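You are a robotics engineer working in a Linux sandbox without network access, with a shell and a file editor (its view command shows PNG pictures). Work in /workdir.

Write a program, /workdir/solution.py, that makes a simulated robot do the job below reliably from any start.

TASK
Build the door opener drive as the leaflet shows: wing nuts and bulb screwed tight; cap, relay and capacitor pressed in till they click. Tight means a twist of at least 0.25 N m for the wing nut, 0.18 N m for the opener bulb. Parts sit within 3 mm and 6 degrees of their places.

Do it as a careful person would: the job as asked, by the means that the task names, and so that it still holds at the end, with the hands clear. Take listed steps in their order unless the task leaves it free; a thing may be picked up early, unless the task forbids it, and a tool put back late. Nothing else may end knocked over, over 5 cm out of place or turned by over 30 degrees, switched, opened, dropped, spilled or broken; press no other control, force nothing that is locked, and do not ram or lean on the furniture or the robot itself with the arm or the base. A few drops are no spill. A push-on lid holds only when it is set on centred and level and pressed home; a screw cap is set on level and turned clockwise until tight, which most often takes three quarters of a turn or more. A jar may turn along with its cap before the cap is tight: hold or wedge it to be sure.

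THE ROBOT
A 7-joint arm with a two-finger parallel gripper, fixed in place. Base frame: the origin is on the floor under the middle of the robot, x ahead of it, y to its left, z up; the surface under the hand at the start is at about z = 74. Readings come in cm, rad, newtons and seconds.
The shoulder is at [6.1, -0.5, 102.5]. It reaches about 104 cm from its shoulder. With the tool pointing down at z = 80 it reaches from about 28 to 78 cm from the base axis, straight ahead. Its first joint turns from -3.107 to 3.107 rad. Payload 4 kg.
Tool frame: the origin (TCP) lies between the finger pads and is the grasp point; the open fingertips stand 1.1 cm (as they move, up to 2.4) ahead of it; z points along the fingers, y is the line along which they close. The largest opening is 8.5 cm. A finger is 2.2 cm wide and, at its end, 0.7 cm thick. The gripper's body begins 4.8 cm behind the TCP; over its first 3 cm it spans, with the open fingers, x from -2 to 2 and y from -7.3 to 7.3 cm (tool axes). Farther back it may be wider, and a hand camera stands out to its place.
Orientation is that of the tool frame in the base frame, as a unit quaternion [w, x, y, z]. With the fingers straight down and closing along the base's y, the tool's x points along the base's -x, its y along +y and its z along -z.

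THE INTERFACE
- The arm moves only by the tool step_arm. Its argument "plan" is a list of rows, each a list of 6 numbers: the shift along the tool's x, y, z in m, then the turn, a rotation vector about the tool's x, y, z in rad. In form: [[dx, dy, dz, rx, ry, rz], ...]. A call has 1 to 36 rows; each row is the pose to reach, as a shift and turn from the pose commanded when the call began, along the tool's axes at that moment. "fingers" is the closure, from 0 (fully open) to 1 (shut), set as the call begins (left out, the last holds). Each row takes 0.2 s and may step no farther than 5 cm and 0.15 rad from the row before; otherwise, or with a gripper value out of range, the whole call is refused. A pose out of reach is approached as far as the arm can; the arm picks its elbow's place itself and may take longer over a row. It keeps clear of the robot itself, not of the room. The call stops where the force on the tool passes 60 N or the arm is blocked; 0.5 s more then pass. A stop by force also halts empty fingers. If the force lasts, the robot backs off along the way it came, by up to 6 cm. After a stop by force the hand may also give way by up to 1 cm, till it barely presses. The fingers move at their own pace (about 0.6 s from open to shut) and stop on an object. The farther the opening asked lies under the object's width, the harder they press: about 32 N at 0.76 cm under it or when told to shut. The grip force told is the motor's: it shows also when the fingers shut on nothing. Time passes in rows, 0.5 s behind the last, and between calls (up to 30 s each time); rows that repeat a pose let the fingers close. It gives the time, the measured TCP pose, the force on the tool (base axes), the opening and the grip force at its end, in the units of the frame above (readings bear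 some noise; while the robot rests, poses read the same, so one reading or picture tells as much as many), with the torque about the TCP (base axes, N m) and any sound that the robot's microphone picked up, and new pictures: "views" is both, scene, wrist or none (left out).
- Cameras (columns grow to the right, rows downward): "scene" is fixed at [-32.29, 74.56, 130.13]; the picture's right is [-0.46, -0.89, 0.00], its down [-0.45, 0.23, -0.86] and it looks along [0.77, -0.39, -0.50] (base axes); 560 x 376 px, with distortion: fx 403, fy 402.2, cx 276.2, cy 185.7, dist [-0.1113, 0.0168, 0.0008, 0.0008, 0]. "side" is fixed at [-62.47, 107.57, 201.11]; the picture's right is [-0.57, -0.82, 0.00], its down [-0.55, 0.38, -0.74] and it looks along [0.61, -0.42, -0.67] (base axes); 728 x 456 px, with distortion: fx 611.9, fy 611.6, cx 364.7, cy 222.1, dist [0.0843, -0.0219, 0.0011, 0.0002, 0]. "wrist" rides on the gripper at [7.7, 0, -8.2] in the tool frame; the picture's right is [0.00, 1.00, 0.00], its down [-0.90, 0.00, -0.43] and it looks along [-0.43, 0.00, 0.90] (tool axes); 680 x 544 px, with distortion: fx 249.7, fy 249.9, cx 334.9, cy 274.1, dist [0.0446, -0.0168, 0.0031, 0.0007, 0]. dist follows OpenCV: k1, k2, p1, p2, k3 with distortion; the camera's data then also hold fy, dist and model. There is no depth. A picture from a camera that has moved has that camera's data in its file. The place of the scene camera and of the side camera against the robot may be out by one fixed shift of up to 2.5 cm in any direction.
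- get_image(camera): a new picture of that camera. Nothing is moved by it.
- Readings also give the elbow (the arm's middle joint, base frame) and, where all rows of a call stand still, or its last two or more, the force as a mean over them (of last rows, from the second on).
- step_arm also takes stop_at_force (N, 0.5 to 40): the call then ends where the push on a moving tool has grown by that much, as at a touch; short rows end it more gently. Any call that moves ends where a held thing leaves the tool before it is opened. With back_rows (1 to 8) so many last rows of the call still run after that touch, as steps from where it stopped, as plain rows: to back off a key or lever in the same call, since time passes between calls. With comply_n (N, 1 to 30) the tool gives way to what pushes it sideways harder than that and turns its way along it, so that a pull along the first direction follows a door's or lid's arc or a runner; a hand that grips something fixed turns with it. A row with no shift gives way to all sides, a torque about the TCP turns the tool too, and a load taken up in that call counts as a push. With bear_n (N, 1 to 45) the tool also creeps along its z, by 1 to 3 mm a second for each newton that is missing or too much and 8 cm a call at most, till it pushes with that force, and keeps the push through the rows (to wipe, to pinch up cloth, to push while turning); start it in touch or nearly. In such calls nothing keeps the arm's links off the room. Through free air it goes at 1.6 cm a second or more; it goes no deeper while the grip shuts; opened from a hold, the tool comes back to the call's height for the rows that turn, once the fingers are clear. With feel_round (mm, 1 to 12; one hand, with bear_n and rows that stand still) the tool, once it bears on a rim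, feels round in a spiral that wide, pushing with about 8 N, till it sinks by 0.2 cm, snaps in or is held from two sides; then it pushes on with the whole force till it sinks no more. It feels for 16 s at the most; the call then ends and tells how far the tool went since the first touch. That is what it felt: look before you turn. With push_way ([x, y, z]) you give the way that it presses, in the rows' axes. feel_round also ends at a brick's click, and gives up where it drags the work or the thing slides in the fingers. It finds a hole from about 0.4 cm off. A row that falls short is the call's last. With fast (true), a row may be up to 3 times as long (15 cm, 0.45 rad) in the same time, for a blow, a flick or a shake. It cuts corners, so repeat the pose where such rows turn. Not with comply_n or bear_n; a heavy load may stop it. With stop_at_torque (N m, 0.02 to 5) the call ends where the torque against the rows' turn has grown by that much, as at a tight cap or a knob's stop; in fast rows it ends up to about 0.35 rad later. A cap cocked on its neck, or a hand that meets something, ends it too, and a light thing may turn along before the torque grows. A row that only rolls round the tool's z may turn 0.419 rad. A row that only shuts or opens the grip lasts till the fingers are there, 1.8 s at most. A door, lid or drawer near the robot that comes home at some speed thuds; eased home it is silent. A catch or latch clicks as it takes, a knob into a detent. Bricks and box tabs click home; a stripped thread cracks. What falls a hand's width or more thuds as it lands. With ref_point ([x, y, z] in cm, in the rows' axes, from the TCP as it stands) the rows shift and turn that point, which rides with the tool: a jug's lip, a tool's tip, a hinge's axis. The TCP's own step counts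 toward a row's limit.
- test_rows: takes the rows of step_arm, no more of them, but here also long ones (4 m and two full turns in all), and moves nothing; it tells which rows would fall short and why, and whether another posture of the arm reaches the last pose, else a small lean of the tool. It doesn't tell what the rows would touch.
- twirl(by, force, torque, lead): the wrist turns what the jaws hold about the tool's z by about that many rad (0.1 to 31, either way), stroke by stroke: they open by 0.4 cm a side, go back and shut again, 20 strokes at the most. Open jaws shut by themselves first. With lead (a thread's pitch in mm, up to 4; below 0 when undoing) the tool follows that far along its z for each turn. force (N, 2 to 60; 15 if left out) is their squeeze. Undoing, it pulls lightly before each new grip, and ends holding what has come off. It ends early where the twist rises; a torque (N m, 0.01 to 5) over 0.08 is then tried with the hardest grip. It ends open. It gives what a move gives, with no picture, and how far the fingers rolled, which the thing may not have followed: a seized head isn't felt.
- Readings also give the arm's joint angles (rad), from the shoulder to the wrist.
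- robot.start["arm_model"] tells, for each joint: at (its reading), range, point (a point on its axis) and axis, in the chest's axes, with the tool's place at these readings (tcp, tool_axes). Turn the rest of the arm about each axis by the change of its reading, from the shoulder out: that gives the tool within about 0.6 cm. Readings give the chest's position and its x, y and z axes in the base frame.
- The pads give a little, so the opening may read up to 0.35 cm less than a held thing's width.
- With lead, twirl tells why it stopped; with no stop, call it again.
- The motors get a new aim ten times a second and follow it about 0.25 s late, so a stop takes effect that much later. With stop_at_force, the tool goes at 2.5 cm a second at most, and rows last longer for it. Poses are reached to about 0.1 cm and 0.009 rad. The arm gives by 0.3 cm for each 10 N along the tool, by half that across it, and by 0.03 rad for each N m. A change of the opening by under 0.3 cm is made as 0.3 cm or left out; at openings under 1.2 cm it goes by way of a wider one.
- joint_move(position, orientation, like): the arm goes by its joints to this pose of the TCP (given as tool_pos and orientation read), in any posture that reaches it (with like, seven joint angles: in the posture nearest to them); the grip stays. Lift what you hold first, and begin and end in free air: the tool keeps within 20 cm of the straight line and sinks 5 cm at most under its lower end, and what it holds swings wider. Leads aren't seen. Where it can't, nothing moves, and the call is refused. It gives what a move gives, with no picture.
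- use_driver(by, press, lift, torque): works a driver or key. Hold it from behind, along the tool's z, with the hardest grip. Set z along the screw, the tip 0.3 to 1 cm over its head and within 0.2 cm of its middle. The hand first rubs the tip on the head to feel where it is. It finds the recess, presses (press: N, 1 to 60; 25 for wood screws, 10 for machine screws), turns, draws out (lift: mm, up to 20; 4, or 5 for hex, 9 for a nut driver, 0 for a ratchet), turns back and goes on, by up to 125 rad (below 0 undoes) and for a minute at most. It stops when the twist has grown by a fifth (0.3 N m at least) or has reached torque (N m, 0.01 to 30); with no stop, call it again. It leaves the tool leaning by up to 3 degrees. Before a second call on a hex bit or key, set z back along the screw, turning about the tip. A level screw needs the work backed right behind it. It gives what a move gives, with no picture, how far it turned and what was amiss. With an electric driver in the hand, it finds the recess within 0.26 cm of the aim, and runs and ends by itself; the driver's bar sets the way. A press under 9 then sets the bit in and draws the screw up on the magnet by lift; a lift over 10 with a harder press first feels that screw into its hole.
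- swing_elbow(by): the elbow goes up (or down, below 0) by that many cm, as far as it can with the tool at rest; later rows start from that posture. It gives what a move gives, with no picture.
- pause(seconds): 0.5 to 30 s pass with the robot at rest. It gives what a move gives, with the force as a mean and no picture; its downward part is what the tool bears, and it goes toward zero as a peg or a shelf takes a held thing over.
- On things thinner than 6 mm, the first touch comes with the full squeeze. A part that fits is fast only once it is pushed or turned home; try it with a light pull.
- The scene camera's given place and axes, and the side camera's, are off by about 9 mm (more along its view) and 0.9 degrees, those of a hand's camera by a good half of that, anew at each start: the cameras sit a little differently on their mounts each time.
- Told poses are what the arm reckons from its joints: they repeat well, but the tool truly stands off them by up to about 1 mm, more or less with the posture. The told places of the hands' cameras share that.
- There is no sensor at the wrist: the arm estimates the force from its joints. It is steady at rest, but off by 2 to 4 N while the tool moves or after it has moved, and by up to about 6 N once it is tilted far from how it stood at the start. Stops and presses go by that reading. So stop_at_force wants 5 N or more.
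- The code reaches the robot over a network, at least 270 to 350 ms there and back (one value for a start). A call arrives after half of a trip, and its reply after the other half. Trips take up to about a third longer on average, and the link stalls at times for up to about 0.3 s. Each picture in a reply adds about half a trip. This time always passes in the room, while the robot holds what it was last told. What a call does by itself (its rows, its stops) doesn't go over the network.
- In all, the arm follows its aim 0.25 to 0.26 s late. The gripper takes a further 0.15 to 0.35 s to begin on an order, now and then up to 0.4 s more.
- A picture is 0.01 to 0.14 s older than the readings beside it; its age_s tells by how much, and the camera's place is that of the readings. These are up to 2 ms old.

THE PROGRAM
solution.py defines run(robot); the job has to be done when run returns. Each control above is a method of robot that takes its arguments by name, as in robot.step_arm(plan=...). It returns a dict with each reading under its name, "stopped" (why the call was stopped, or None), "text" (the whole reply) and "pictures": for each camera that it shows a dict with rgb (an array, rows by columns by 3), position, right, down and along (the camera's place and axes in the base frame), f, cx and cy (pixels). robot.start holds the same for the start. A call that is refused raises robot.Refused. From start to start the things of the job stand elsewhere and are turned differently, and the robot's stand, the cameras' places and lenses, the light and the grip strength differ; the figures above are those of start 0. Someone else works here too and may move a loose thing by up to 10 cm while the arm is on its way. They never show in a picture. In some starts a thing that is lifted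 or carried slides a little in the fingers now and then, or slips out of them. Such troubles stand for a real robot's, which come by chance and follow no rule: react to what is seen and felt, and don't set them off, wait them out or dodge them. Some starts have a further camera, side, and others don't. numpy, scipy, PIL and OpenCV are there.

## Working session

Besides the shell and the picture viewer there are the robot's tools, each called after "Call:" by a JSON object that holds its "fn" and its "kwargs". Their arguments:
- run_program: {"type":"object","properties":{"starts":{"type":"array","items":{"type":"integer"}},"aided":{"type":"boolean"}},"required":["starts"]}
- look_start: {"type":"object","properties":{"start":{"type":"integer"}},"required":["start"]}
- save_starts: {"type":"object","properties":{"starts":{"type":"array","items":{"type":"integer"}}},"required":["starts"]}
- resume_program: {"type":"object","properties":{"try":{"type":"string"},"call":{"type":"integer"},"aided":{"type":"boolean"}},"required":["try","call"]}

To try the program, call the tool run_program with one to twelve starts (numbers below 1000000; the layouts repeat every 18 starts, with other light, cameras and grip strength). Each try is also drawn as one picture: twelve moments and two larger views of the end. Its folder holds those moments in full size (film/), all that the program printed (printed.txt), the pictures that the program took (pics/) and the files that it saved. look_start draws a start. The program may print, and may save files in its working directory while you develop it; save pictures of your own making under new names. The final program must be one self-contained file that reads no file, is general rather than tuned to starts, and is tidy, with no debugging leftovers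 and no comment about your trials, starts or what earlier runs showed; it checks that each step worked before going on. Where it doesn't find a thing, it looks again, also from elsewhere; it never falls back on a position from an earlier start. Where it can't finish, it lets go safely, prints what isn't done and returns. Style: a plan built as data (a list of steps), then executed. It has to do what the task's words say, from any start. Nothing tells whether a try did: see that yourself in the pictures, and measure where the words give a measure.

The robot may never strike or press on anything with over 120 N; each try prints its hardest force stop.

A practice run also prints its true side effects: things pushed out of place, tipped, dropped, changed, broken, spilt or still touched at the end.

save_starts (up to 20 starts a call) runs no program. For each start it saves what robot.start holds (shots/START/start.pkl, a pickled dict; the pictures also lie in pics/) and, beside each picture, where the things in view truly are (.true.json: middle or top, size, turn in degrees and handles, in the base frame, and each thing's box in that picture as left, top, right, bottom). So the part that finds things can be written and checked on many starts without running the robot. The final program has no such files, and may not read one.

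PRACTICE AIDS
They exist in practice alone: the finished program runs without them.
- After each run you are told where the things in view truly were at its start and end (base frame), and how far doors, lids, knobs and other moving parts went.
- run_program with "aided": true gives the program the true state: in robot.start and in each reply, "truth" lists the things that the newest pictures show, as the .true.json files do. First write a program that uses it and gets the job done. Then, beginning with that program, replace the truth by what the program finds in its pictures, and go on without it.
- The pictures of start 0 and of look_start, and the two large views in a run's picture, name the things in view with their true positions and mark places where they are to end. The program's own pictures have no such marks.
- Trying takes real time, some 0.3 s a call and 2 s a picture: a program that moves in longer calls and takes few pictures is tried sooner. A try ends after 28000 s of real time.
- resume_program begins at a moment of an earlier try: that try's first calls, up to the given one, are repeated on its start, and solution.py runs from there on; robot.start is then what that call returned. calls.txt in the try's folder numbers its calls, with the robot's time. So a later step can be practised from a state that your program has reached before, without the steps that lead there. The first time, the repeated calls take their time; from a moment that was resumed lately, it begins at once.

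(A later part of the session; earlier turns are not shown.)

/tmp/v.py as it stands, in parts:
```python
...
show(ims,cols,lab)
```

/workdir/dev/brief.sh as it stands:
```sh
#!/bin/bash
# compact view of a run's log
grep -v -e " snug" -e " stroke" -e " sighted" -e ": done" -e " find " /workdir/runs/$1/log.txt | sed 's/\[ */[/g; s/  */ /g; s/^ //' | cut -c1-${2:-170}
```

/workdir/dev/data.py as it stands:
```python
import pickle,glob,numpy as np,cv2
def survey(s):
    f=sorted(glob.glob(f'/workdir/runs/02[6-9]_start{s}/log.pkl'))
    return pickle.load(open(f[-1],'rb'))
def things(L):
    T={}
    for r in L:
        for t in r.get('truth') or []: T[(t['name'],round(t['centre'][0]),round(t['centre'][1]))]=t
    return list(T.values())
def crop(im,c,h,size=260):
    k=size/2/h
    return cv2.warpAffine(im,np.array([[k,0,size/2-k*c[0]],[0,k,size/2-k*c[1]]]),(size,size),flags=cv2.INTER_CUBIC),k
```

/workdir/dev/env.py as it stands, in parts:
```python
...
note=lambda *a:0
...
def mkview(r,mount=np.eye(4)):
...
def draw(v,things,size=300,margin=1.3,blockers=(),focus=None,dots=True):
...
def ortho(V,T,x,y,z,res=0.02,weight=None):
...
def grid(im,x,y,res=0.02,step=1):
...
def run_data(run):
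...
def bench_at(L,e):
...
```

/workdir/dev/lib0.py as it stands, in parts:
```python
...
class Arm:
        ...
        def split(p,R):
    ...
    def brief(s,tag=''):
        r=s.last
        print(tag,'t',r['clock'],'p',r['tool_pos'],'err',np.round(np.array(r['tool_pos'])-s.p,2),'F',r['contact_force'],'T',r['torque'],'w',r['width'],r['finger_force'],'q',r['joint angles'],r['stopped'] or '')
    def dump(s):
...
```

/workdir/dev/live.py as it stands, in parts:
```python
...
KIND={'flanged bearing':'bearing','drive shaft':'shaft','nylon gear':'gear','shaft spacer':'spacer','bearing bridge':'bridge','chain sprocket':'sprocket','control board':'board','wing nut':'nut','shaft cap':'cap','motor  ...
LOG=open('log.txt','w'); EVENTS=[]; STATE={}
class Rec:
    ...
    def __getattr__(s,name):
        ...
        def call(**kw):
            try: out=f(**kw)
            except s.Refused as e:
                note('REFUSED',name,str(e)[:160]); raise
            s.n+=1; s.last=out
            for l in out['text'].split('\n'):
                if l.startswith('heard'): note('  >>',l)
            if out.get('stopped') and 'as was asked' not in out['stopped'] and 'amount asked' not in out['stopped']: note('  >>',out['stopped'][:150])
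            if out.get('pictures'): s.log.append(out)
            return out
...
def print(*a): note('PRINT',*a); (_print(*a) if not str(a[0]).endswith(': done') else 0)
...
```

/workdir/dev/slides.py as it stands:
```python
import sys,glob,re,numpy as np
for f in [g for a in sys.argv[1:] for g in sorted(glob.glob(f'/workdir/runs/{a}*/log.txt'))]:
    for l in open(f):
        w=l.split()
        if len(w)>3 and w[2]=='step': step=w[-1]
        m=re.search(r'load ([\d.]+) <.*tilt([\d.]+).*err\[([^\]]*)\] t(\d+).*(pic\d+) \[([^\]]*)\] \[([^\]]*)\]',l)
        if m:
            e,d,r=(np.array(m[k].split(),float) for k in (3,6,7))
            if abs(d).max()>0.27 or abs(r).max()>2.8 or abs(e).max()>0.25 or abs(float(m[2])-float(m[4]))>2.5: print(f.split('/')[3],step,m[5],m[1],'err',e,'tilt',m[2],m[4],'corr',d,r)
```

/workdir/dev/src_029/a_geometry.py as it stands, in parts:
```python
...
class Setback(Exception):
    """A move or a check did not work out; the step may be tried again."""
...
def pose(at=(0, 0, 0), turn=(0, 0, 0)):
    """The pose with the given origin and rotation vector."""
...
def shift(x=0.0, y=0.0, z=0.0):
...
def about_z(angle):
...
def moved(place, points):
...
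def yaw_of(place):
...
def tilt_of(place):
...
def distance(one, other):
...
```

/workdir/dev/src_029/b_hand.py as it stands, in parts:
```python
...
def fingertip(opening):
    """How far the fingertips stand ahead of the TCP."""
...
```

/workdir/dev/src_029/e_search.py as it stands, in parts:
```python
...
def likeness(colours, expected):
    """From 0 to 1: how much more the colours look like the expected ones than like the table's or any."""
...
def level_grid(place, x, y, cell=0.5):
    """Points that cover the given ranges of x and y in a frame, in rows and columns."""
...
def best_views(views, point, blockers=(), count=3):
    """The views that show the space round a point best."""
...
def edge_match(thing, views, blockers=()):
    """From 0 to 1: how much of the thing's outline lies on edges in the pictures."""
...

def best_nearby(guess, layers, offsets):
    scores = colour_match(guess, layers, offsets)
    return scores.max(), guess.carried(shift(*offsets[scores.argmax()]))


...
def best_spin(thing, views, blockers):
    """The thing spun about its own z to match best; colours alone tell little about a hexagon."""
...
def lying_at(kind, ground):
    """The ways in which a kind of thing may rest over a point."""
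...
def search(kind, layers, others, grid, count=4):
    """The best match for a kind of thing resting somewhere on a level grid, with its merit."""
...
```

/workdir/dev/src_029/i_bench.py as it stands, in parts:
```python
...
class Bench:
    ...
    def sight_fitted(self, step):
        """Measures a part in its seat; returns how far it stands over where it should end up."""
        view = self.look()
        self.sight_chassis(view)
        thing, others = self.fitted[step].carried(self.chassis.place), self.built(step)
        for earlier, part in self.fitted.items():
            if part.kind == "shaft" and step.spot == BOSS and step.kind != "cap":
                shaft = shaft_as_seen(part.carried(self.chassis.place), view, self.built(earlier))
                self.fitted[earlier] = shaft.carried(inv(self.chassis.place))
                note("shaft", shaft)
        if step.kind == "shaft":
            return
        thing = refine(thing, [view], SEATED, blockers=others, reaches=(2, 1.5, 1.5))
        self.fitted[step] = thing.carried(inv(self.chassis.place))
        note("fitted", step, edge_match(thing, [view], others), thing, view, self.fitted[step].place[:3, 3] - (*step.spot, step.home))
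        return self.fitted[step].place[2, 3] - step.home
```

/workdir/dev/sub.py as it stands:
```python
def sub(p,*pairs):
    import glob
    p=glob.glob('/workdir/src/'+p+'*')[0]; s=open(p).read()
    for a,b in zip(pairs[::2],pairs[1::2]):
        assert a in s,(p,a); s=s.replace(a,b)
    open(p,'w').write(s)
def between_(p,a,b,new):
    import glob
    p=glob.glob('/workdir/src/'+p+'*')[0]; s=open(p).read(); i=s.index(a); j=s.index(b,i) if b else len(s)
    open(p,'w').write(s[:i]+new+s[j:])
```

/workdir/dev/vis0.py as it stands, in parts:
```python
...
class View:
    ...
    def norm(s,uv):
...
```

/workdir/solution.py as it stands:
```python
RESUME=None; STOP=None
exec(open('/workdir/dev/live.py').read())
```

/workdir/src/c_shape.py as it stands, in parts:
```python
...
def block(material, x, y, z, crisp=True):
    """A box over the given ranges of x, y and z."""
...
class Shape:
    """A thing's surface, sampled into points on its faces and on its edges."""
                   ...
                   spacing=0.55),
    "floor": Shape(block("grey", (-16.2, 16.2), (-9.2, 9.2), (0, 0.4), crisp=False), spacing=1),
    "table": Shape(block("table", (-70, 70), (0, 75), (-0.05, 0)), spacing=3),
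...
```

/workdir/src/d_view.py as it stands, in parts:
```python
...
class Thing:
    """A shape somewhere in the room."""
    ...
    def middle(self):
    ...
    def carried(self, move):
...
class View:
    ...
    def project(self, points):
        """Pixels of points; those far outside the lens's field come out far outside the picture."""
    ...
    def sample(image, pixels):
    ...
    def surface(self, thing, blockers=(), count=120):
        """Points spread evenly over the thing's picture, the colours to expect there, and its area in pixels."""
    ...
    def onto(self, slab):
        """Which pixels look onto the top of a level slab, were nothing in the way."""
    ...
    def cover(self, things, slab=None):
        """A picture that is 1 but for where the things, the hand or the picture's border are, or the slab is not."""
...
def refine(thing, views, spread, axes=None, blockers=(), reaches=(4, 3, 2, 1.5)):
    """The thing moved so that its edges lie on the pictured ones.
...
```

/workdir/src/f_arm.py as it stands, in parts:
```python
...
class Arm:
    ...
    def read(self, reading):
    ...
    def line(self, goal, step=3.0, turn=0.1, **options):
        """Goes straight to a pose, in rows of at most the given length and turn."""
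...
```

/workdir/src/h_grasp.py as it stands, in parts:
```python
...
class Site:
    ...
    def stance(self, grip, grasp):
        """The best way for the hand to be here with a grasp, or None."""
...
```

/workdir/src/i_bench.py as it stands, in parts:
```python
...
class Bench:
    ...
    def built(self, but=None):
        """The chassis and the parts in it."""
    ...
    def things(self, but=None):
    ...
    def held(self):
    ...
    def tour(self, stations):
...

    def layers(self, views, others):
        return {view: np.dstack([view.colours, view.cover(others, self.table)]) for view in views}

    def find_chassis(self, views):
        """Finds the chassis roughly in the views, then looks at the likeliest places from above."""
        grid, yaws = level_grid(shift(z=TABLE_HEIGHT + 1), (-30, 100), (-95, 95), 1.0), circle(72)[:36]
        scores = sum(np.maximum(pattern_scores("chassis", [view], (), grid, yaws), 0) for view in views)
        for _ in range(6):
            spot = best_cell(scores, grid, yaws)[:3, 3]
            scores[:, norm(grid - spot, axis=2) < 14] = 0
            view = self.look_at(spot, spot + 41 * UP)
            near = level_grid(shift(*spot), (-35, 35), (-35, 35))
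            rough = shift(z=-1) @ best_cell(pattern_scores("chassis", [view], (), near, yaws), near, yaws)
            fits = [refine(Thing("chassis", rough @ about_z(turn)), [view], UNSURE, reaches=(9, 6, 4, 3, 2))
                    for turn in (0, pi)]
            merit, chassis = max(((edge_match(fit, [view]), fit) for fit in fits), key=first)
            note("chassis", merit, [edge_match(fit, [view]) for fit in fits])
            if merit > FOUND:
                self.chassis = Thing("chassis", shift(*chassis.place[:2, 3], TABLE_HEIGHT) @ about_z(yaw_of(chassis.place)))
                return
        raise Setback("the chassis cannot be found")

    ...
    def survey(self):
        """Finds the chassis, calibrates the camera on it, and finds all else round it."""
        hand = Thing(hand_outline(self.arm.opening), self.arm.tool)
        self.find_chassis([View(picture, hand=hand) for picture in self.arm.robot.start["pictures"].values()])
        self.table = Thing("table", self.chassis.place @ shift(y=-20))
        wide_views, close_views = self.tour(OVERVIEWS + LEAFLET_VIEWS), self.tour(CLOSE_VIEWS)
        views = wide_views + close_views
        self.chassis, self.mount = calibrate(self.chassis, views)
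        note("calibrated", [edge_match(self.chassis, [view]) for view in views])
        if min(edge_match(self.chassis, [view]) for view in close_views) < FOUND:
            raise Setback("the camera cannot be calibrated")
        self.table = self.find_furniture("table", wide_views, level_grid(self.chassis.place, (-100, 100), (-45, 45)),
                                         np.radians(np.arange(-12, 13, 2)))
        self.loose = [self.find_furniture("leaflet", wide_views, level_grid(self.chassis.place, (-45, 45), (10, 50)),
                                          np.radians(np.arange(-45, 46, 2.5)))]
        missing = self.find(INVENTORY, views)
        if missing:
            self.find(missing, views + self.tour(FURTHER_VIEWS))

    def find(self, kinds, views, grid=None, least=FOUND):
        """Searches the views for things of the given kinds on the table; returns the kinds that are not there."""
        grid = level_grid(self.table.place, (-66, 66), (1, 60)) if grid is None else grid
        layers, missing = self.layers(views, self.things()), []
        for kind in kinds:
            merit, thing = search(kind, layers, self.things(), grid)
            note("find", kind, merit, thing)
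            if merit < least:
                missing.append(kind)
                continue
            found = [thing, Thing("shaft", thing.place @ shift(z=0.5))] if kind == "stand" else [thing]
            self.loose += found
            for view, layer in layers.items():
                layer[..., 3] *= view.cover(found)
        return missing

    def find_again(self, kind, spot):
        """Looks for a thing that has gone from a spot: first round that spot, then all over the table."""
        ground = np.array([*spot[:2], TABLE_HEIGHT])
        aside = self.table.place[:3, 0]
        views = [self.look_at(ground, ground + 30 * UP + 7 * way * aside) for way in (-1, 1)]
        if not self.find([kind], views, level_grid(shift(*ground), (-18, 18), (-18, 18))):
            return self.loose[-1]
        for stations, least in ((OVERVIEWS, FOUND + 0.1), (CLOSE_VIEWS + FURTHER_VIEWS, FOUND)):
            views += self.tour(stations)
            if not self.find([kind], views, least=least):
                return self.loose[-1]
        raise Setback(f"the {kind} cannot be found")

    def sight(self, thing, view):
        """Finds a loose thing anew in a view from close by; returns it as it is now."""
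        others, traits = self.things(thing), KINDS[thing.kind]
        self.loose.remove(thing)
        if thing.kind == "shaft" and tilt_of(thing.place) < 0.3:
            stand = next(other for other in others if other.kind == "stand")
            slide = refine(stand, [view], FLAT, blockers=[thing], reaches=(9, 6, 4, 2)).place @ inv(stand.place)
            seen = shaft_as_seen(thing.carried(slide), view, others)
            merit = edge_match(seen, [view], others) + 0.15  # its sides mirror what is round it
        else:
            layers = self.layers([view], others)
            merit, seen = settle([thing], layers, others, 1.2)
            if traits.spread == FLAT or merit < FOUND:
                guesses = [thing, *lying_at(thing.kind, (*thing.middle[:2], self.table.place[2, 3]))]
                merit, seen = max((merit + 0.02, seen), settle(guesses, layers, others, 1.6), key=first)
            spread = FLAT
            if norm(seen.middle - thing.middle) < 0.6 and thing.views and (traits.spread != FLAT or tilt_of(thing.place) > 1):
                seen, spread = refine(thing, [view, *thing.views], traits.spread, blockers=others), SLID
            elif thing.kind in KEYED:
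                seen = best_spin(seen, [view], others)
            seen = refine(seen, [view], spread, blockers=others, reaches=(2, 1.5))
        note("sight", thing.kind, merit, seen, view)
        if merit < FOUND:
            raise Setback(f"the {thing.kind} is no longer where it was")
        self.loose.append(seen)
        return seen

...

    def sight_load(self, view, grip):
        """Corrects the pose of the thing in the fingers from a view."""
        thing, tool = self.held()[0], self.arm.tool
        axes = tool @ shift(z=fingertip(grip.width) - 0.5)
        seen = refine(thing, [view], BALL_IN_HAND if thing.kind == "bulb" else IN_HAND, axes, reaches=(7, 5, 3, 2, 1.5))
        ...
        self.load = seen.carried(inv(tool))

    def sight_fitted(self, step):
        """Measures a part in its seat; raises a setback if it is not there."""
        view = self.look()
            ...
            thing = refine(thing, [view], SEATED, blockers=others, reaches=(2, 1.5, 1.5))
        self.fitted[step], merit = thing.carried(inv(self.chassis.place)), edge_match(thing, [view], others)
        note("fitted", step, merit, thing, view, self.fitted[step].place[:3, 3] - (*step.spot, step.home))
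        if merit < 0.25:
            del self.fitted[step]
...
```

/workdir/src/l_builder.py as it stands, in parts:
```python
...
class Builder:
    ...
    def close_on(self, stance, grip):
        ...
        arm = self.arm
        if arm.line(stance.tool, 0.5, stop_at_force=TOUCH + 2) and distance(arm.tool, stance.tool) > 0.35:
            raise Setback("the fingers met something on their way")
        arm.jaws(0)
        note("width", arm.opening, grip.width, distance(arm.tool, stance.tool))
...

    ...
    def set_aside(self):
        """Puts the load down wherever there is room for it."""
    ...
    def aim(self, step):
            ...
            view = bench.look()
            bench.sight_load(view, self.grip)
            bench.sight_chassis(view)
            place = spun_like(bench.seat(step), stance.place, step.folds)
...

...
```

```bash
cd /workdir; dev/brief.sh 032_start24 150 | sed -n '/step sprocket/,$p' | head -24; dev/brief.sh 032_start16 150 | sed -n '/step board/,/step bulb/p' | head -14; grep -h -B1 "left the tool" runs/032_start20/log.txt| cut -c1-120; python3 dev/slides.py 032; python3 dev/stat.py 032 | cut -c1-14,88-
```

```text
272 682 step sprocket
276 694 sight sprocket 0.57 <[60.02 45.76 74.78] tilt0.0 yaw107 err[0.02 -0.14 -0.02] t0 y107.0> pic40
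280 700 sight sprocket 0.58 <[60.02 45.81 74.78] tilt0.0 yaw107 err[0.02 -0.09 -0.02] t0 y107.0> pic41
280 700 carry w2.4 7>7 c0.6 open4.4/4.4 seat=True
284 708 width 2.42 2.40 0.04
288 720 load 0.42 <[38.63 40.78 88.95] tilt0.4 yaw18 err[0.03 0.08 0.05] t0 y-102.0> pic42 [0.17 -0.02 -0.08] [-0.1 0.2 0.2]
288 720 chassis 0.77 [-0.01 -0. ] 0.03
290 727 lowered 0.15 STOP [-1.8 0.8 1.5] False
293 732 chassis 0.77 [0.03 0.03] -0.01
293 732 shaft <[38.78 40.83 80.38] tilt0.5 yaw21 err[0.08 -0.07 -0.02] t0 y82.0>
293 732 fitted sprocket 0.47 <[38.82 40.84 84.42] tilt0.2 yaw17 err[0.12 0.04 0.12] t0 y-103.0> pic43 [-0. 0.01 0.18]
293 732 step cap
297 751 sight cap 0.81 <[73.69 0. 74.78] tilt0.0 yaw12 err[-0.01 -0.1 -0.02] t0 y-36.0> pic44
297 751 carry w1.76 0>0 c0.1 open3.8/3.8 seat=True
301 759 width 1.76 1.76 0.13
305 772 load 0.25 <[38.77 40.83 88.88] tilt0.1 yaw-105 err[0.27 0.23 -4.52] t2 y-178.0> pic45 [-0.06 0. -0.01] [0.1 -0.1 0. ]
305 772 chassis 0.79 [-0.01 -0.05] 0.02
307 777 lowered 0.46 STOP [-0.9 1. 1.2] False
308 794 felt 0.24 [0.15 0.08] None
309 796 lowered 0.06 None [-2.3 -0.7 13.9] False
310 798 lowered 0.82 STOP [-1.6 -0.8 2.5] False
311 800 >> heard: thud
313 803 chassis 0.80 [0.02 0.02] 0.01
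313 803 fitted cap 0.37 <[38.73 40.77 86.04] tilt0.4 yaw-105 err[5.93 -5.93 10.74] t88 y100.0> pic46 [-0. -0.03 0.06]
279 715 step board
282 721 sight board 0.90 <[54.32 40.05 75.11] tilt81.6 yaw-30 err[-0.28 -0.05 0.31] t95 y-33.0> pic44
285 729 sight board 0.90 <[54.25 40.04 75.11] tilt81.6 yaw-28 err[-0.35 -0.06 0.31] t95 y-33.0> pic45
285 729 carry w6.97 10>6 c1.6 open8.5/8.5 seat=False
289 738 width 2.60 6.97 2.14
289 738 PRINT board: the fingers closed to 2.60 cm instead of 6.97 cm
289 738 setback 0
294 748 sight board 0.91 <[55.54 39.37 74.83] tilt94.9 yaw-36 err[-0.06 0.07 0.03] t95 y-36.0> pic46
298 759 sight board 0.90 <[55.56 39.35 74.77] tilt94.7 yaw-36 err[-0.04 0.05 -0.03] t95 y-36.0> pic47
298 759 carry w6.05 5>6 c2.4 open8.1/8.1 seat=False
302 768 width 6.05 6.05 0.53
311 786 sight board 0.91 <[60.37 -10.06 74.83] tilt94.5 yaw-47 err[-0.03 0.04 0.03] t95 y-47.0> pic48
315 797 sight board 0.89 <[60.3 -10. 74.67] tilt95.1 yaw-47 err[-0.1 0.1 -0.13] t95 y-47.0> pic49
315 797 carry w6.05 80>15 c8.2 open8.1/8.1 seat=True
 258    642 width 2.31 2.40 0.06
 259    644   >> stopped in row 6: the held thing left the tool; the commanded pose is now the measured one
032_start15 bulb pic53 0.46 err [ 0.08 -0.15  0.03] tilt 2.7 3 corr [0.01 0.04 0.1 ] [ 2.9 -1.2 -1.1]
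032_start17 bridge pic29 0.51 err [-0.15  0.03 -0.04] tilt 1.3 2 corr [-0.    0.12  0.41] [-0.2 -1.4  0.1]
032_start21 bridge pic27 0.60 err [-0.06  0.08 -0.  ] tilt 1.4 2 corr [0.02 0.   0.48] [0.  1.4 0.4]
032_start21 board pic48 0.78 err [-0.06 -0.    0.01] tilt 2.1 2 corr [0.02 0.   0.31] [ 0.3 -2.2  0.1]
032_start22 board pic52 0.81 err [-0.08 -0.12 -0.07] tilt 3.1 3 corr [ 0.01 -0.01  0.24] [ 0.3 -3.1 -0.2]
032_start24 cap pic45 0.25 err [ 0.27  0.23 -4.52] tilt 0.1 2 corr [-0.06  0.   -0.01] [ 0.1 -0.1  0. ]
lower bearing 0 0.10 t0 | low 0.11 stuck []
shaft         9 0.06 t0 | low 0.02 stuck []
gear          5 0.16 t1 | low -0.26 stuck [7.24 7.12]
spacer        8 0.16 t0 | low -0.01 stuck []
bridge        5 0.14 t1 | low -0.04 stuck []
wing nut      7 0.12 t1 | low 0.03 stuck []
upper bearing 8 0.04 t1 | low 0.11 stuck []
sprocket      7 0.12 t1 | low 0.11 stuck []
cap           9 10.84 t88 | low 0.09 stuck [0.46 0.82]
board         23 0.03 t1 | low 0.00 stuck []
bulb          4 0.06 t1 | low -0.01 stuck []
capacitor     8 0.09 t2 | low 0.04 stuck []
relay         9 0.10 t2 | low 0.10 stuck []
```

```bash
cd /workdir; python3 /tmp/v.py 400 4 3 032_start24:45,46 032_start16:45; sed -n '297,313p' runs/032_start24/calls.txt | cut -c1-200
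```

```text
297 751.2 s step_arm
298 752.6 s step_arm
299 753.9 s step_arm
300 757.4 s step_arm
301 758.9 s step_arm
302 760.9 s step_arm
303 770.1 s joint_move
304 771.1 s step_arm
305 772.4 s step_arm
306 773.9 s step_arm
307 776.8 s step_arm
308 794.3 s step_arm
309 795.7 s step_arm
310 798.3 s step_arm
311 799.9 s step_arm
312 802.0 s step_arm
313 803.0 s step_arm
```

View /workdir/pics/a.png

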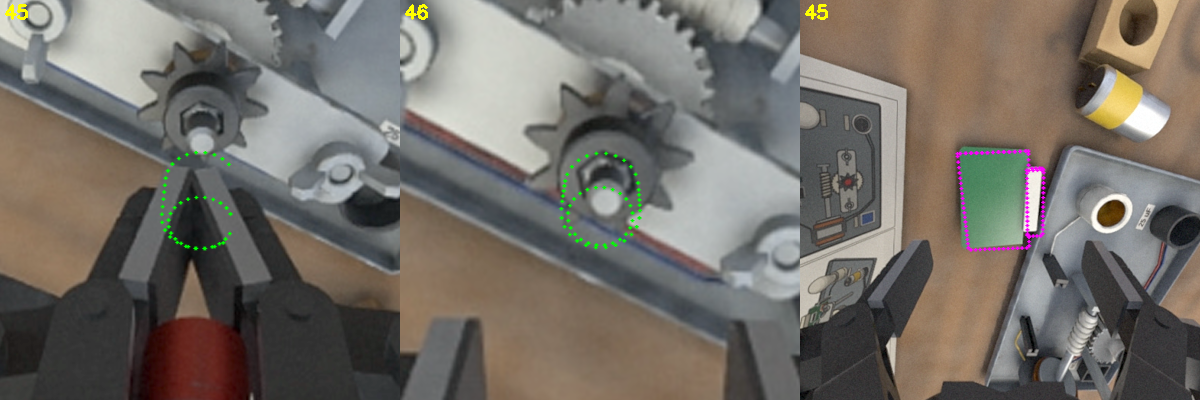

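```bash
cd /workdir; cat > /tmp/q.py <<'E'
exec(open('/workdir/dev/env.py').read())
import collections
D=collections.defaultdict(list)
def colour_share(thing,view,blockers=()):
    points,colours,_=view.surface(thing,blockers)
    return likeness(view.sample(view.colours,view.project(points)[None])[0],colours).mean() if len(points) else 0
for d in sorted(glob.glob('/workdir/runs/03[12]_start*')):
    L,E=run_data(d.split('/')[-1])
    if d.endswith('032_start24'): print('width',L[45]['width'],L[45]['finger_force'])
    for e in E:
        if e['tag'] in('load','fitted'):
            B,v,T=bench_at(L,e); t=T[0]
            bl=() if e['tag']=='load' else [x for x in B.built() if not np.allclose(x.place,t.place)]
            c=colour_share(t,v,bl); m=edge_match(t,[v],bl)
            if d.endswith('032_start24') and t.kind=='cap': print(e['tag'],e['pic'],round(c,2),round(m,2),end='; '); continue
            D[t.kind,e['tag']].append((c,m))
print()
for k in dict.fromkeys(k[0] for k in D):
    print(f'{k:10s}',*(f'{tag} colour {np.min(D[k,tag],0)[0]:.2f}/{np.median(D[k,tag],0)[0]:.2f} edge {np.min(D[k,tag],0)[1]:.2f}/{np.median(D[k,tag],0)[1]:.2f} |' for tag in('load','fitted')))
E
python3 /tmp/q.py
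```

```text
width 1.56 27.0
load 45 0.0 0.24; fitted 46 0.0 0.38; fitted 47 0.02 0.4; fitted 48 0.01 0.35; fitted 49 0.01 0.38; fitted 50 0.02 0.39; fitted 51 0.02 0.4; fitted 52 0.03 0.36; fitted 53 0.02 0.36; fitted 54 0.03 0.4; fitted 55 0.03 0.4; 
bearing    load colour 0.71/0.93 edge 0.54/0.62 | fitted colour 0.85/0.91 edge 0.63/0.70 |
shaft      load colour 0.91/0.93 edge 0.45/0.52 | fitted colour 0.88/0.94 edge 0.40/0.48 |
gear       load colour 0.83/0.87 edge 0.28/0.43 | fitted colour 0.97/0.98 edge 0.47/0.55 |
spacer     load colour 0.89/0.96 edge 0.36/0.53 | fitted colour 0.76/0.80 edge 0.34/0.44 |
bridge     load colour 0.97/0.98 edge 0.51/0.62 | fitted colour 0.95/0.98 edge 0.70/0.75 |
nut        load colour 0.66/0.81 edge 0.39/0.51 | fitted colour 0.91/0.98 edge 0.28/0.54 |
sprocket   load colour 0.81/0.93 edge 0.35/0.42 | fitted colour 0.83/0.97 edge 0.37/0.47 |
cap        load colour 0.81/0.90 edge 0.39/0.61 | fitted colour 0.99/0.99 edge 0.50/0.62 |
board      load colour 0.96/0.98 edge 0.75/0.78 | fitted colour 0.95/0.99 edge 0.66/0.71 |
bulb       load colour 0.65/0.76 edge 0.33/0.49 | fitted colour 0.91/0.96 edge 0.54/0.72 |
capacitor  load colour 0.78/0.80 edge 0.53/0.58 | fitted colour 0.85/0.87 edge 0.68/0.77 |
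relay      load colour 0.90/0.95 edge 0.51/0.57 | fitted colour 0.99/1.00 edge 0.71/0.75 |
```

```bash
cd /workdir; cat > /tmp/q.py <<'E'
exec(open('/workdir/dev/env.py').read())
ims=[]
L,E=run_data('031_start14'); e=[e for e in E if e['tag']=='step'][0]; B,v,_=bench_at(L,e); br=[t for t in B.loose if t.kind=='bridge'][0]
V=[mkview(r,B.mount) for r in L[40:75]]; V=best_views(V,br.middle,count=2)
for im in ortho(V,shift(z=-br.place[2,3]+74)@br.place,(-9,9),(-4.5,4.5),0.9,res=0.04): ims.append(grid(im,(-9,9),(-4.5,4.5),0.04,2))
L,E=run_data('031_start13')
for tag in ('sight','load'):
    e=[e for e in E if e['tag']==tag and e['things'][0][0]=='relay'][-1]; B,v,T=bench_at(L,e); ims.append(draw(v,T[0],225,1.3,dots=False))
cv2.imwrite('/workdir/pics/a.png',np.hstack([i[:225] for i in ims])[...,::-1])
E
python3 /tmp/q.py
```

```text
(no output)
```

View /workdir/pics/a.png

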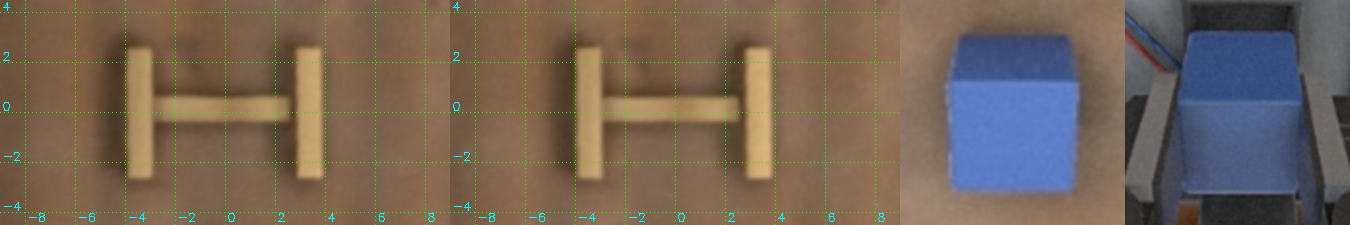

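```bash
cd /workdir; cat > /tmp/e.py <<'E'
exec(open('/workdir/dev/sub.py').read())
sub('c_shape','''    "floor": ''','''    "rest": Shape(*(block("wood", (x - 0.5, x + 0.5), (-2.6, 2.6), (0, 0.9)) for x in (-3.4, 3.4)),
                  block("wood", (-2.9, 2.9), (-0.5, 0.5), (0, 0.4)), spacing=0.55),
    "floor": ''','(0, 0.4), crisp=False), spacing=1)','(0, 0.4), crisp=False), spacing=0.7)')
sub('e_search','''def best_nearby(''','''def is_there(thing, view, blockers=()):
    """Whether the picture has the thing's colours and something of its outline where it is thought to be."""
    points, colours, _ = view.surface(thing, blockers)
    return (len(points) > 0 and likeness(view.sample(view.colours, view.project(points)), colours).mean() > 0.4
            and edge_match(thing, [view], blockers) > 0.2)


def in_hand_as_seen(thing, view, pads):
    """A held thing fitted to the view. It may have slid or turned between the pads, whose pose is given."""
    spread, fits = BALL_IN_HAND if thing.kind == "bulb" else IN_HAND, []
    for x, z, pitch in itertools.product((0, -0.5, 0.5), (0, -0.5, 0.5, 1.0), (0, -0.15, 0.15)):
        guess = thing.carried(pads @ pose((x, 0, z), (0, pitch, 0)) @ inv(pads))
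        seen = refine(guess, [view], spread, pads, reaches=(7, 5, 3, 2, 1.5))
        fits.append((edge_match(seen, [view]) - 0.06 * any((x, z)) - 0.06 * bool(pitch), seen))
    return max(fits, key=first)[1]


def best_nearby(''')
between_('i_bench','    def sight_load','    def sight_fitted','''    def sight_load(self, view):
        """Corrects the pose of the thing in the fingers from a view; returns whether it is seen there."""
        tool = self.arm.tool
        pads = tool @ shift(z=fingertip(self.arm.opening) - 0.5)
        seen = in_hand_as_seen(self.held()[0], view, pads)
        note("load", edge_match(seen, [view]), seen, view, inv(pads) @ seen.place @ inv(self.held()[0].place) @ pads)
        if not is_there(seen, view):
            return False
        self.load = seen.carried(inv(tool))
        return True

''')
sub('i_bench','''        self.fitted[step], merit = thing.carried(inv(self.chassis.place)), edge_match(thing, [view], others)
        note("fitted", step, merit, thing,''','''        self.fitted[step] = thing.carried(inv(self.chassis.place))
        note("fitted", step, edge_match(thing, [view], others), thing,''','if merit < 0.25:','if not is_there(thing, view, others):')
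between_('i_bench','    def layers(','    def find_chassis','''    def ground_under(self, points):
        """The points brought down onto the table, or onto the chassis's floor where they are over it."""
        points, size = np.array(points, float), SHAPES["floor"].box[0, 1]
        inside = (abs(moved(inv(self.chassis.place), points)[..., :2]) < size[:2]).all(axis=-1)
        points[..., 2] = TABLE_HEIGHT + size[2] * inside
        return points

    def layers(self, views, others):
        """For each view its colours, with the chassis's bare floor made to look like the table, and which pixels count."""
        layers, floor = {}, Thing("floor", self.chassis.place)
        for view in views:
            free = view.cover([thing for thing in others if thing.kind != "floor"], self.table)
            layers[view], inside = np.dstack([view.colours, free]), (free > 0) & view.onto(floor)
            if inside.any():
                bare = norm((view.colours - np.median(view.colours[inside], axis=0)) / (0.33, 0.22, 0.08), axis=2) < 1
                layers[view][inside & bare, :3] = COLOURS["table"][:3]
        return layers

''')
between_('i_bench','    def find(self','    def find_again','''    def find(self, kinds, views, grid, least=FOUND):
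        """Searches the views for things of the given kinds over a grid; returns the kinds that are not there."""
        layers, missing = self.layers(views, self.things()), []
        for kind in kinds:
            merit, thing = search(kind, layers, self.things(), self.ground_under(grid))
            note("find", kind, merit, thing)
            if merit < least:
                missing.append(kind)
                continue
            self.loose.append(thing)
            for view, layer in layers.items():
                layer[..., 3] *= view.cover([thing])
        return missing

''')
sub('i_bench','''        missing = self.find(INVENTORY, views)
        if missing:
            self.find(missing, views + self.tour(FURTHER_VIEWS))
''','''        missing = self.find(INVENTORY, views, self.table_top())
        if missing:
            self.find(missing, views + self.tour(FURTHER_VIEWS), self.table_top())
        for thing in list(self.loose):
            if thing.kind == "stand":
                self.loose.append(Thing("shaft", thing.place @ shift(z=0.5)))
            elif thing.kind == "bridge" and thing.place[2, 3] > TABLE_HEIGHT + 0.5:
                self.loose.append(Thing("rest", shift(*thing.place[:2, 3], TABLE_HEIGHT) @ about_z(yaw_of(thing.place))))
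''','if not self.find([kind], views, least=least):','if not self.find([kind], views, self.table_top(), least):',
'''    def ground_under(''','''    def table_top(self):
        return level_grid(self.table.place, (-66, 66), (1, 60))

    def ground_under(''',
'lying_at(thing.kind, (*thing.middle[:2], self.table.place[2, 3]))','lying_at(thing.kind, self.ground_under(thing.middle))',
'''            spread = FLAT
            if norm(seen.middle - thing.middle) < 0.6 and thing.views and (traits.spread != FLAT or tilt_of(thing.place) > 1):
                seen, spread = refine(thing, [view, *thing.views], traits.spread, blockers=others), SLID
            elif thing.kind in KEYED:
                seen = best_spin(seen, [view], others)
            seen = refine(seen, [view], spread, blockers=others, reaches=(2, 1.5))
''','''            if thing.kind in KEYED and tilt_of(seen.place) < 0.1:
                seen = refine(best_spin(seen, [view], others), [view], FLAT, blockers=others, reaches=(2, 1.5))
            elif thing.views and (traits.spread != FLAT or tilt_of(thing.place) > 1):
                # One view tells little about a lean, so earlier ones count too unless this one speaks against them.
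                unmoved = refine(thing, [view, *thing.views], traits.spread, blockers=others)
                unmoved = refine(unmoved, [view], SLID, blockers=others, reaches=(2, 1.5))
                if edge_match(unmoved, [view], others) > 0.9 * edge_match(seen, [view], others):
                    seen = unmoved
''')
sub('l_builder','''            bench.sight_load(view, self.grip)
''','''            if not bench.sight_load(view):
                self.set_aside()
                raise Setback(f"the {step.kind} is not where it should be in the fingers")
''','''        if arm.line(stance.tool, 0.5, stop_at_force=TOUCH + 2) and distance(arm.tool, stance.tool) > 0.35:
''','''        arm.line(stance.tool, 0.5, stop_at_force=TOUCH + 2)
        if distance(arm.tool, stance.tool) > 0.35:
''')
E
python3 /tmp/e.py
python3 - <<'E'
s=open('/workdir/dev/live.py').read()
s=s.replace("            s.n+=1; s.last=out\n","""            s.n+=1; s.last=out
            TRACE.write(f"{s.n} {name} {len(kw.get('plan',[]))} { {k:np.round(v,2).tolist() for k,v in kw.items() if k not in('plan','like','orientation','views')} } {np.round(100*np.array(kw['plan'][-1]),1).tolist() if 'plan' in kw else ''} -> {out['tool_pos']} F{out['contact_force']} w{out['width']} q{np.round(out['joint angles'],2).tolist()} {(out.get('stopped') or '')[:110]}\\n")
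""").replace("LOG=open('log.txt','w');","LOG=open('log.txt','w'); TRACE=open('trace.txt','w',1);")
open('/workdir/dev/live.py','w').write(s)
E
cat > /tmp/q.py <<'E'
exec(open('/workdir/dev/env.py').read())
import collections
rng=np.random.default_rng(0); D=collections.defaultdict(list)
for d in sorted(glob.glob('/workdir/runs/032_start*'))[int(sys.argv[1])::2]:
    L,E=run_data(d.split('/')[-1])
    for e in E:
        if e['tag']=='load':
            B,v,T=bench_at(L,e); t=T[0]; pads=B.arm.tool@shift(z=fingertip(B.arm.opening)-0.5)
            if not is_there(t,v): continue
            foot=lambda a:norm((a.place-t.place)[:2,3]); ang=lambda a:np.degrees(np.arccos(min(a.place[:3,2]@t.place[:3,2],1)))
            a=in_hand_as_seen(B.held()[0],v,pads)
            g=t.carried(pads@pose((rng.uniform(-.6,.6),0,rng.uniform(0,1)),(0,rng.uniform(-.15,.15),0))@inv(pads)); b=in_hand_as_seen(g,v,pads)
            D[t.kind].append((foot(a),ang(a),foot(b),ang(b)))
for k,a in D.items(): a=np.array(a); print(f'{k:10s} same: {a[:,0].max():.2f} {a[:,1].max():.1f}  slid: foot',np.sort(a[:,2])[-4:].round(2),'ang',np.sort(a[:,3])[-4:].round(0))
E
(python3 /tmp/q.py 0 > /tmp/p0.txt 2>&1 & python3 /tmp/q.py 1 > /tmp/p1.txt 2>&1; wait); paste -d'\n' /tmp/p0.txt /tmp/p1.txt
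```

```text
bearing    same: 0.01 0.1  slid: foot [0.04 0.04 0.05 0.08] ang [0. 0. 1. 1.]
bearing    same: 0.01 0.1  slid: foot [0.06 0.07 0.13 0.15] ang [1. 1. 3. 5.]
shaft      same: 0.01 0.1  slid: foot [0.13 0.31 0.45 0.75] ang [1. 2. 2. 5.]
shaft      same: 0.01 0.1  slid: foot [0.09 0.45 0.49 0.72] ang [2. 3. 3. 8.]
gear       same: 0.46 1.7  slid: foot [0.27 0.68 0.78 1.27] ang [ 1.  5.  5. 17.]
gear       same: 0.39 0.6  slid: foot [0.27 0.33 0.58 0.72] ang [1. 4. 5. 7.]
spacer     same: 0.01 0.4  slid: foot [0.05 0.11 0.17 0.19] ang [0. 1. 1. 1.]
spacer     same: 0.01 0.1  slid: foot [0.1  0.11 0.21 0.51] ang [1. 1. 1. 3.]
bridge     same: 0.02 1.2  slid: foot [0.01 0.01 0.01 0.03] ang [0. 0. 0. 1.]
bridge     same: 0.01 0.1  slid: foot [0.   0.01 0.02 0.05] ang [0. 0. 0. 1.]
nut        same: 0.81 10.1  slid: foot [0.36 0.45 0.46 0.92] ang [7. 7. 8. 8.]
nut        same: 0.09 8.5  slid: foot [0.31 0.42 0.51 0.8 ] ang [6. 7. 8. 8.]
sprocket   same: 0.01 0.1  slid: foot [0.03 0.03 0.09 0.23] ang [0. 0. 1. 2.]
sprocket   same: 0.02 0.1  slid: foot [0.09 0.16 0.4  0.6 ] ang [ 0.  7. 10. 10.]
cap        same: 0.01 0.1  slid: foot [0.01 0.02 0.04] ang [0. 1. 2.]
cap        same: 0.01 0.1  slid: foot [0.02 0.04 0.04 0.08] ang [0. 0. 2. 2.]
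board      same: 0.00 0.0  slid: foot [0.02 0.03 0.06] ang [0. 0. 0.]
board      same: 0.01 0.1  slid: foot [0.01 0.01 0.02 0.05] ang [0. 0. 0. 0.]
bulb       same: 0.00 0.1  slid: foot [0.01 0.04 0.05] ang [1. 1. 1.]
bulb       same: 0.01 0.1  slid: foot [0.   0.01 0.02 0.08] ang [0. 0. 1. 2.]
capacitor  same: 0.00 0.0  slid: foot [0.02 0.03 0.05] ang [0. 0. 0.]
capacitor  same: 0.01 0.2  slid: foot [0.04 0.04 0.09 0.24] ang [0. 0. 0. 5.]
relay      same: 0.02 0.3  slid: foot [0.01 0.02 0.07] ang [0. 1. 1.]
relay      same: 0.01 0.1  slid: foot [0.02 0.03 0.03 0.05] ang [1. 2. 3. 5.]
```

```bash
cd /workdir; ls; wc -l src/*.py; cat dev/live.py; cat dev/sub.py
```

```text
dev
pics
runs
shots
solution.py
src
start0
  107 src/a_geometry.py
  111 src/b_hand.py
  227 src/c_shape.py
   71 src/cc_kinds.py
  206 src/d_view.py
  211 src/e_search.py
   68 src/f_arm.py
   67 src/g_room.py
  185 src/h_grasp.py
  263 src/i_bench.py
   58 src/k_plan.py
  313 src/l_builder.py
 1887 total
import glob,os,pickle,time,sys,traceback
for f in sorted(glob.glob('/workdir/src/*.py')): exec(compile(open(f).read(),f,'exec'))
np.set_printoptions(precision=2,suppress=True,linewidth=200)
KIND={'flanged bearing':'bearing','drive shaft':'shaft','nylon gear':'gear','shaft spacer':'spacer','bearing bridge':'bridge','chain sprocket':'sprocket','control board':'board','wing nut':'nut','shaft cap':'cap','motor capacitor':'capacitor','motor relay':'relay','opener bulb':'bulb'}
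LOG=open('log.txt','w'); TRACE=open('trace.txt','w',1); EVENTS=[]; STATE={}
class Rec:
    def __init__(s,robot): s.r=robot; s.start=robot.start; s.Refused=robot.Refused; s.log=[robot.start]; s.n=0; s.last=robot.start
    def __getattr__(s,name):
        f=getattr(s.r,name)
        def call(**kw):
            try: out=f(**kw)
            except s.Refused as e:
                note('REFUSED',name,str(e)[:160]); raise
            s.n+=1; s.last=out
            TRACE.write(f"{s.n} {name} {len(kw.get('plan',[]))} { {k:np.round(v,2).tolist() for k,v in kw.items() if k not in('plan','like','orientation','views')} } {np.round(100*np.array(kw['plan'][-1]),1).tolist() if 'plan' in kw else ''} -> {out['tool_pos']} F{out['contact_force']} w{out['width']} q{np.round(out['joint angles'],2).tolist()} {(out.get('stopped') or '')[:110]}\n")
            for l in out['text'].split('\n'):
                if l.startswith('heard'): note('  >>',l)
            if out.get('stopped') and 'as was asked' not in out['stopped'] and 'amount asked' not in out['stopped']: note('  >>',out['stopped'][:150])
            if out.get('pictures'): s.log.append(out)
            return out
        return call
def fmt(x):
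    if isinstance(x,(float,np.floating)): return f'{x:.2f}'
    if isinstance(x,Thing):
        t=f'<{x.middle} tilt{np.degrees(tilt_of(x.place)):.1f} yaw{np.degrees(yaw_of(x.place)):.0f}'
        c=[k for k in REC.log[-1].get('truth',[]) if KIND.get(k['name'],k['name'])==x.kind]
        if c:
            k=min(c,key=lambda k:norm(x.middle-k['centre'])); t+=f" err{x.middle-k['centre']} t{k['tilt']} y{k['yaw']}"
        return t+'>'
    if isinstance(x,View): return f'pic{len(REC.log)-1}'
    if isinstance(x,Step): return x.name
    if isinstance(x,Transfer):
        ln=lambda t:round(np.degrees(np.arccos(np.clip(-t.tool[2,2],-1,1))))
        return f'w{x.grip.width} {ln(x.pick)}>{ln(x.put)} c{x.cost:.1f} open{x.pick.opening:.1f}/{x.put.opening:.1f} seat={x.to_seat}'
    if isinstance(x,np.ndarray) and x.shape==(4,4): return f'{x[:3,3]} {np.degrees(turn_of(x)).round(1)}'
    if isinstance(x,str): return x[:150] if not ('as was asked' in x or 'amount asked' in x) else 'STOP'
    if isinstance(x,list) and x and isinstance(x[0],(float,np.floating)): return str(np.array(x))
    return str(x)
def note(*a):
    LOG.write(f'{REC.n:4d} {REC.last["clock"]:6.0f} '+' '.join(map(fmt,a))+'\n'); LOG.flush()
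    b=STATE.get('b')
    if b and a[0] in('sight','load','fitted','step','setback','find','chassis'):
        B=b.bench; tup=lambda t:t and (t.kind,t.place)
        EVENTS.append(dict(tag=a[0],n=REC.n,pic=len(REC.log)-1,things=[tup(x) for x in a if isinstance(x,Thing)],text=' '.join(map(fmt,a)),
            mount=B.mount,table=tup(B.table),chassis=tup(B.chassis),loose=[tup(t) for t in B.loose],fitted={PLAN.index(k):tup(v) for k,v in B.fitted.items()},load=tup(B.load),grip=b.grip and b.grip.width))
_init=Builder.__init__
def init(s,robot): _init(s,robot); STATE['b']=s
Builder.__init__=init
_print=print
def print(*a): note('PRINT',*a); (_print(*a) if not str(a[0]).endswith(': done') else 0)
_run=run
def restore(b,path,n):
    e=[e for e in pickle.load(open(path+'/events.pkl','rb')) if e['n']<=n][-1]; B=b.bench; th=lambda t:t and Thing(*t)
    B.mount=e['mount']; B.table=th(e['table']); B.chassis=th(e['chassis']); B.loose=[th(t) for t in e['loose']]; B.fitted={PLAN[k]:th(v) for k,v in e['fitted'].items()}
    return len(e['fitted'])
def run(robot):
    global REC,PLAN
    REC=Rec(robot); t0=time.time()
    try:
        if RESUME:
            def survey(s): pass
            b=Builder(REC) if robot.start.get('pictures',{}).get('wrist') else None
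            if not b:
                REC.start=REC.step_arm(plan=[[0]*6],views='wrist'); b=Builder(REC)
            k=restore(b,*RESUME)
            for st in PLAN[k:STOP]: note('step',st.name); b.carry_out(st)
        else: _run(REC)
    except Exception: note(traceback.format_exc()[-140:]); _print(traceback.format_exc()[-900:])
    finally:
        for r in REC.log:
            for p in r.get('pictures',{}).values():
                if 'rgb' in p and not isinstance(p['rgb'],bytes): p['rgb']=cv2.imencode('.jpg',p['rgb'],[1,97,cv2.IMWRITE_JPEG_SAMPLING_FACTOR,cv2.IMWRITE_JPEG_SAMPLING_FACTOR_444])[1].tobytes()
        pickle.dump(REC.log,open('log.pkl','wb')); pickle.dump(EVENTS,open('events.pkl','wb'))
        _print('calls',REC.n,'pics',len(REC.log),'clock',REC.last['clock'],'real',round(time.time()-t0))
def sub(p,*pairs):
    import glob
    p=glob.glob('/workdir/src/'+p+'*')[0]; s=open(p).read()
    for a,b in zip(pairs[::2],pairs[1::2]):
        assert a in s,(p,a); s=s.replace(a,b)
    open(p,'w').write(s)
def between_(p,a,b,new):
    import glob
    p=glob.glob('/workdir/src/'+p+'*')[0]; s=open(p).read(); i=s.index(a); j=s.index(b,i) if b else len(s)
    open(p,'w').write(s[:i]+new+s[j:])
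```

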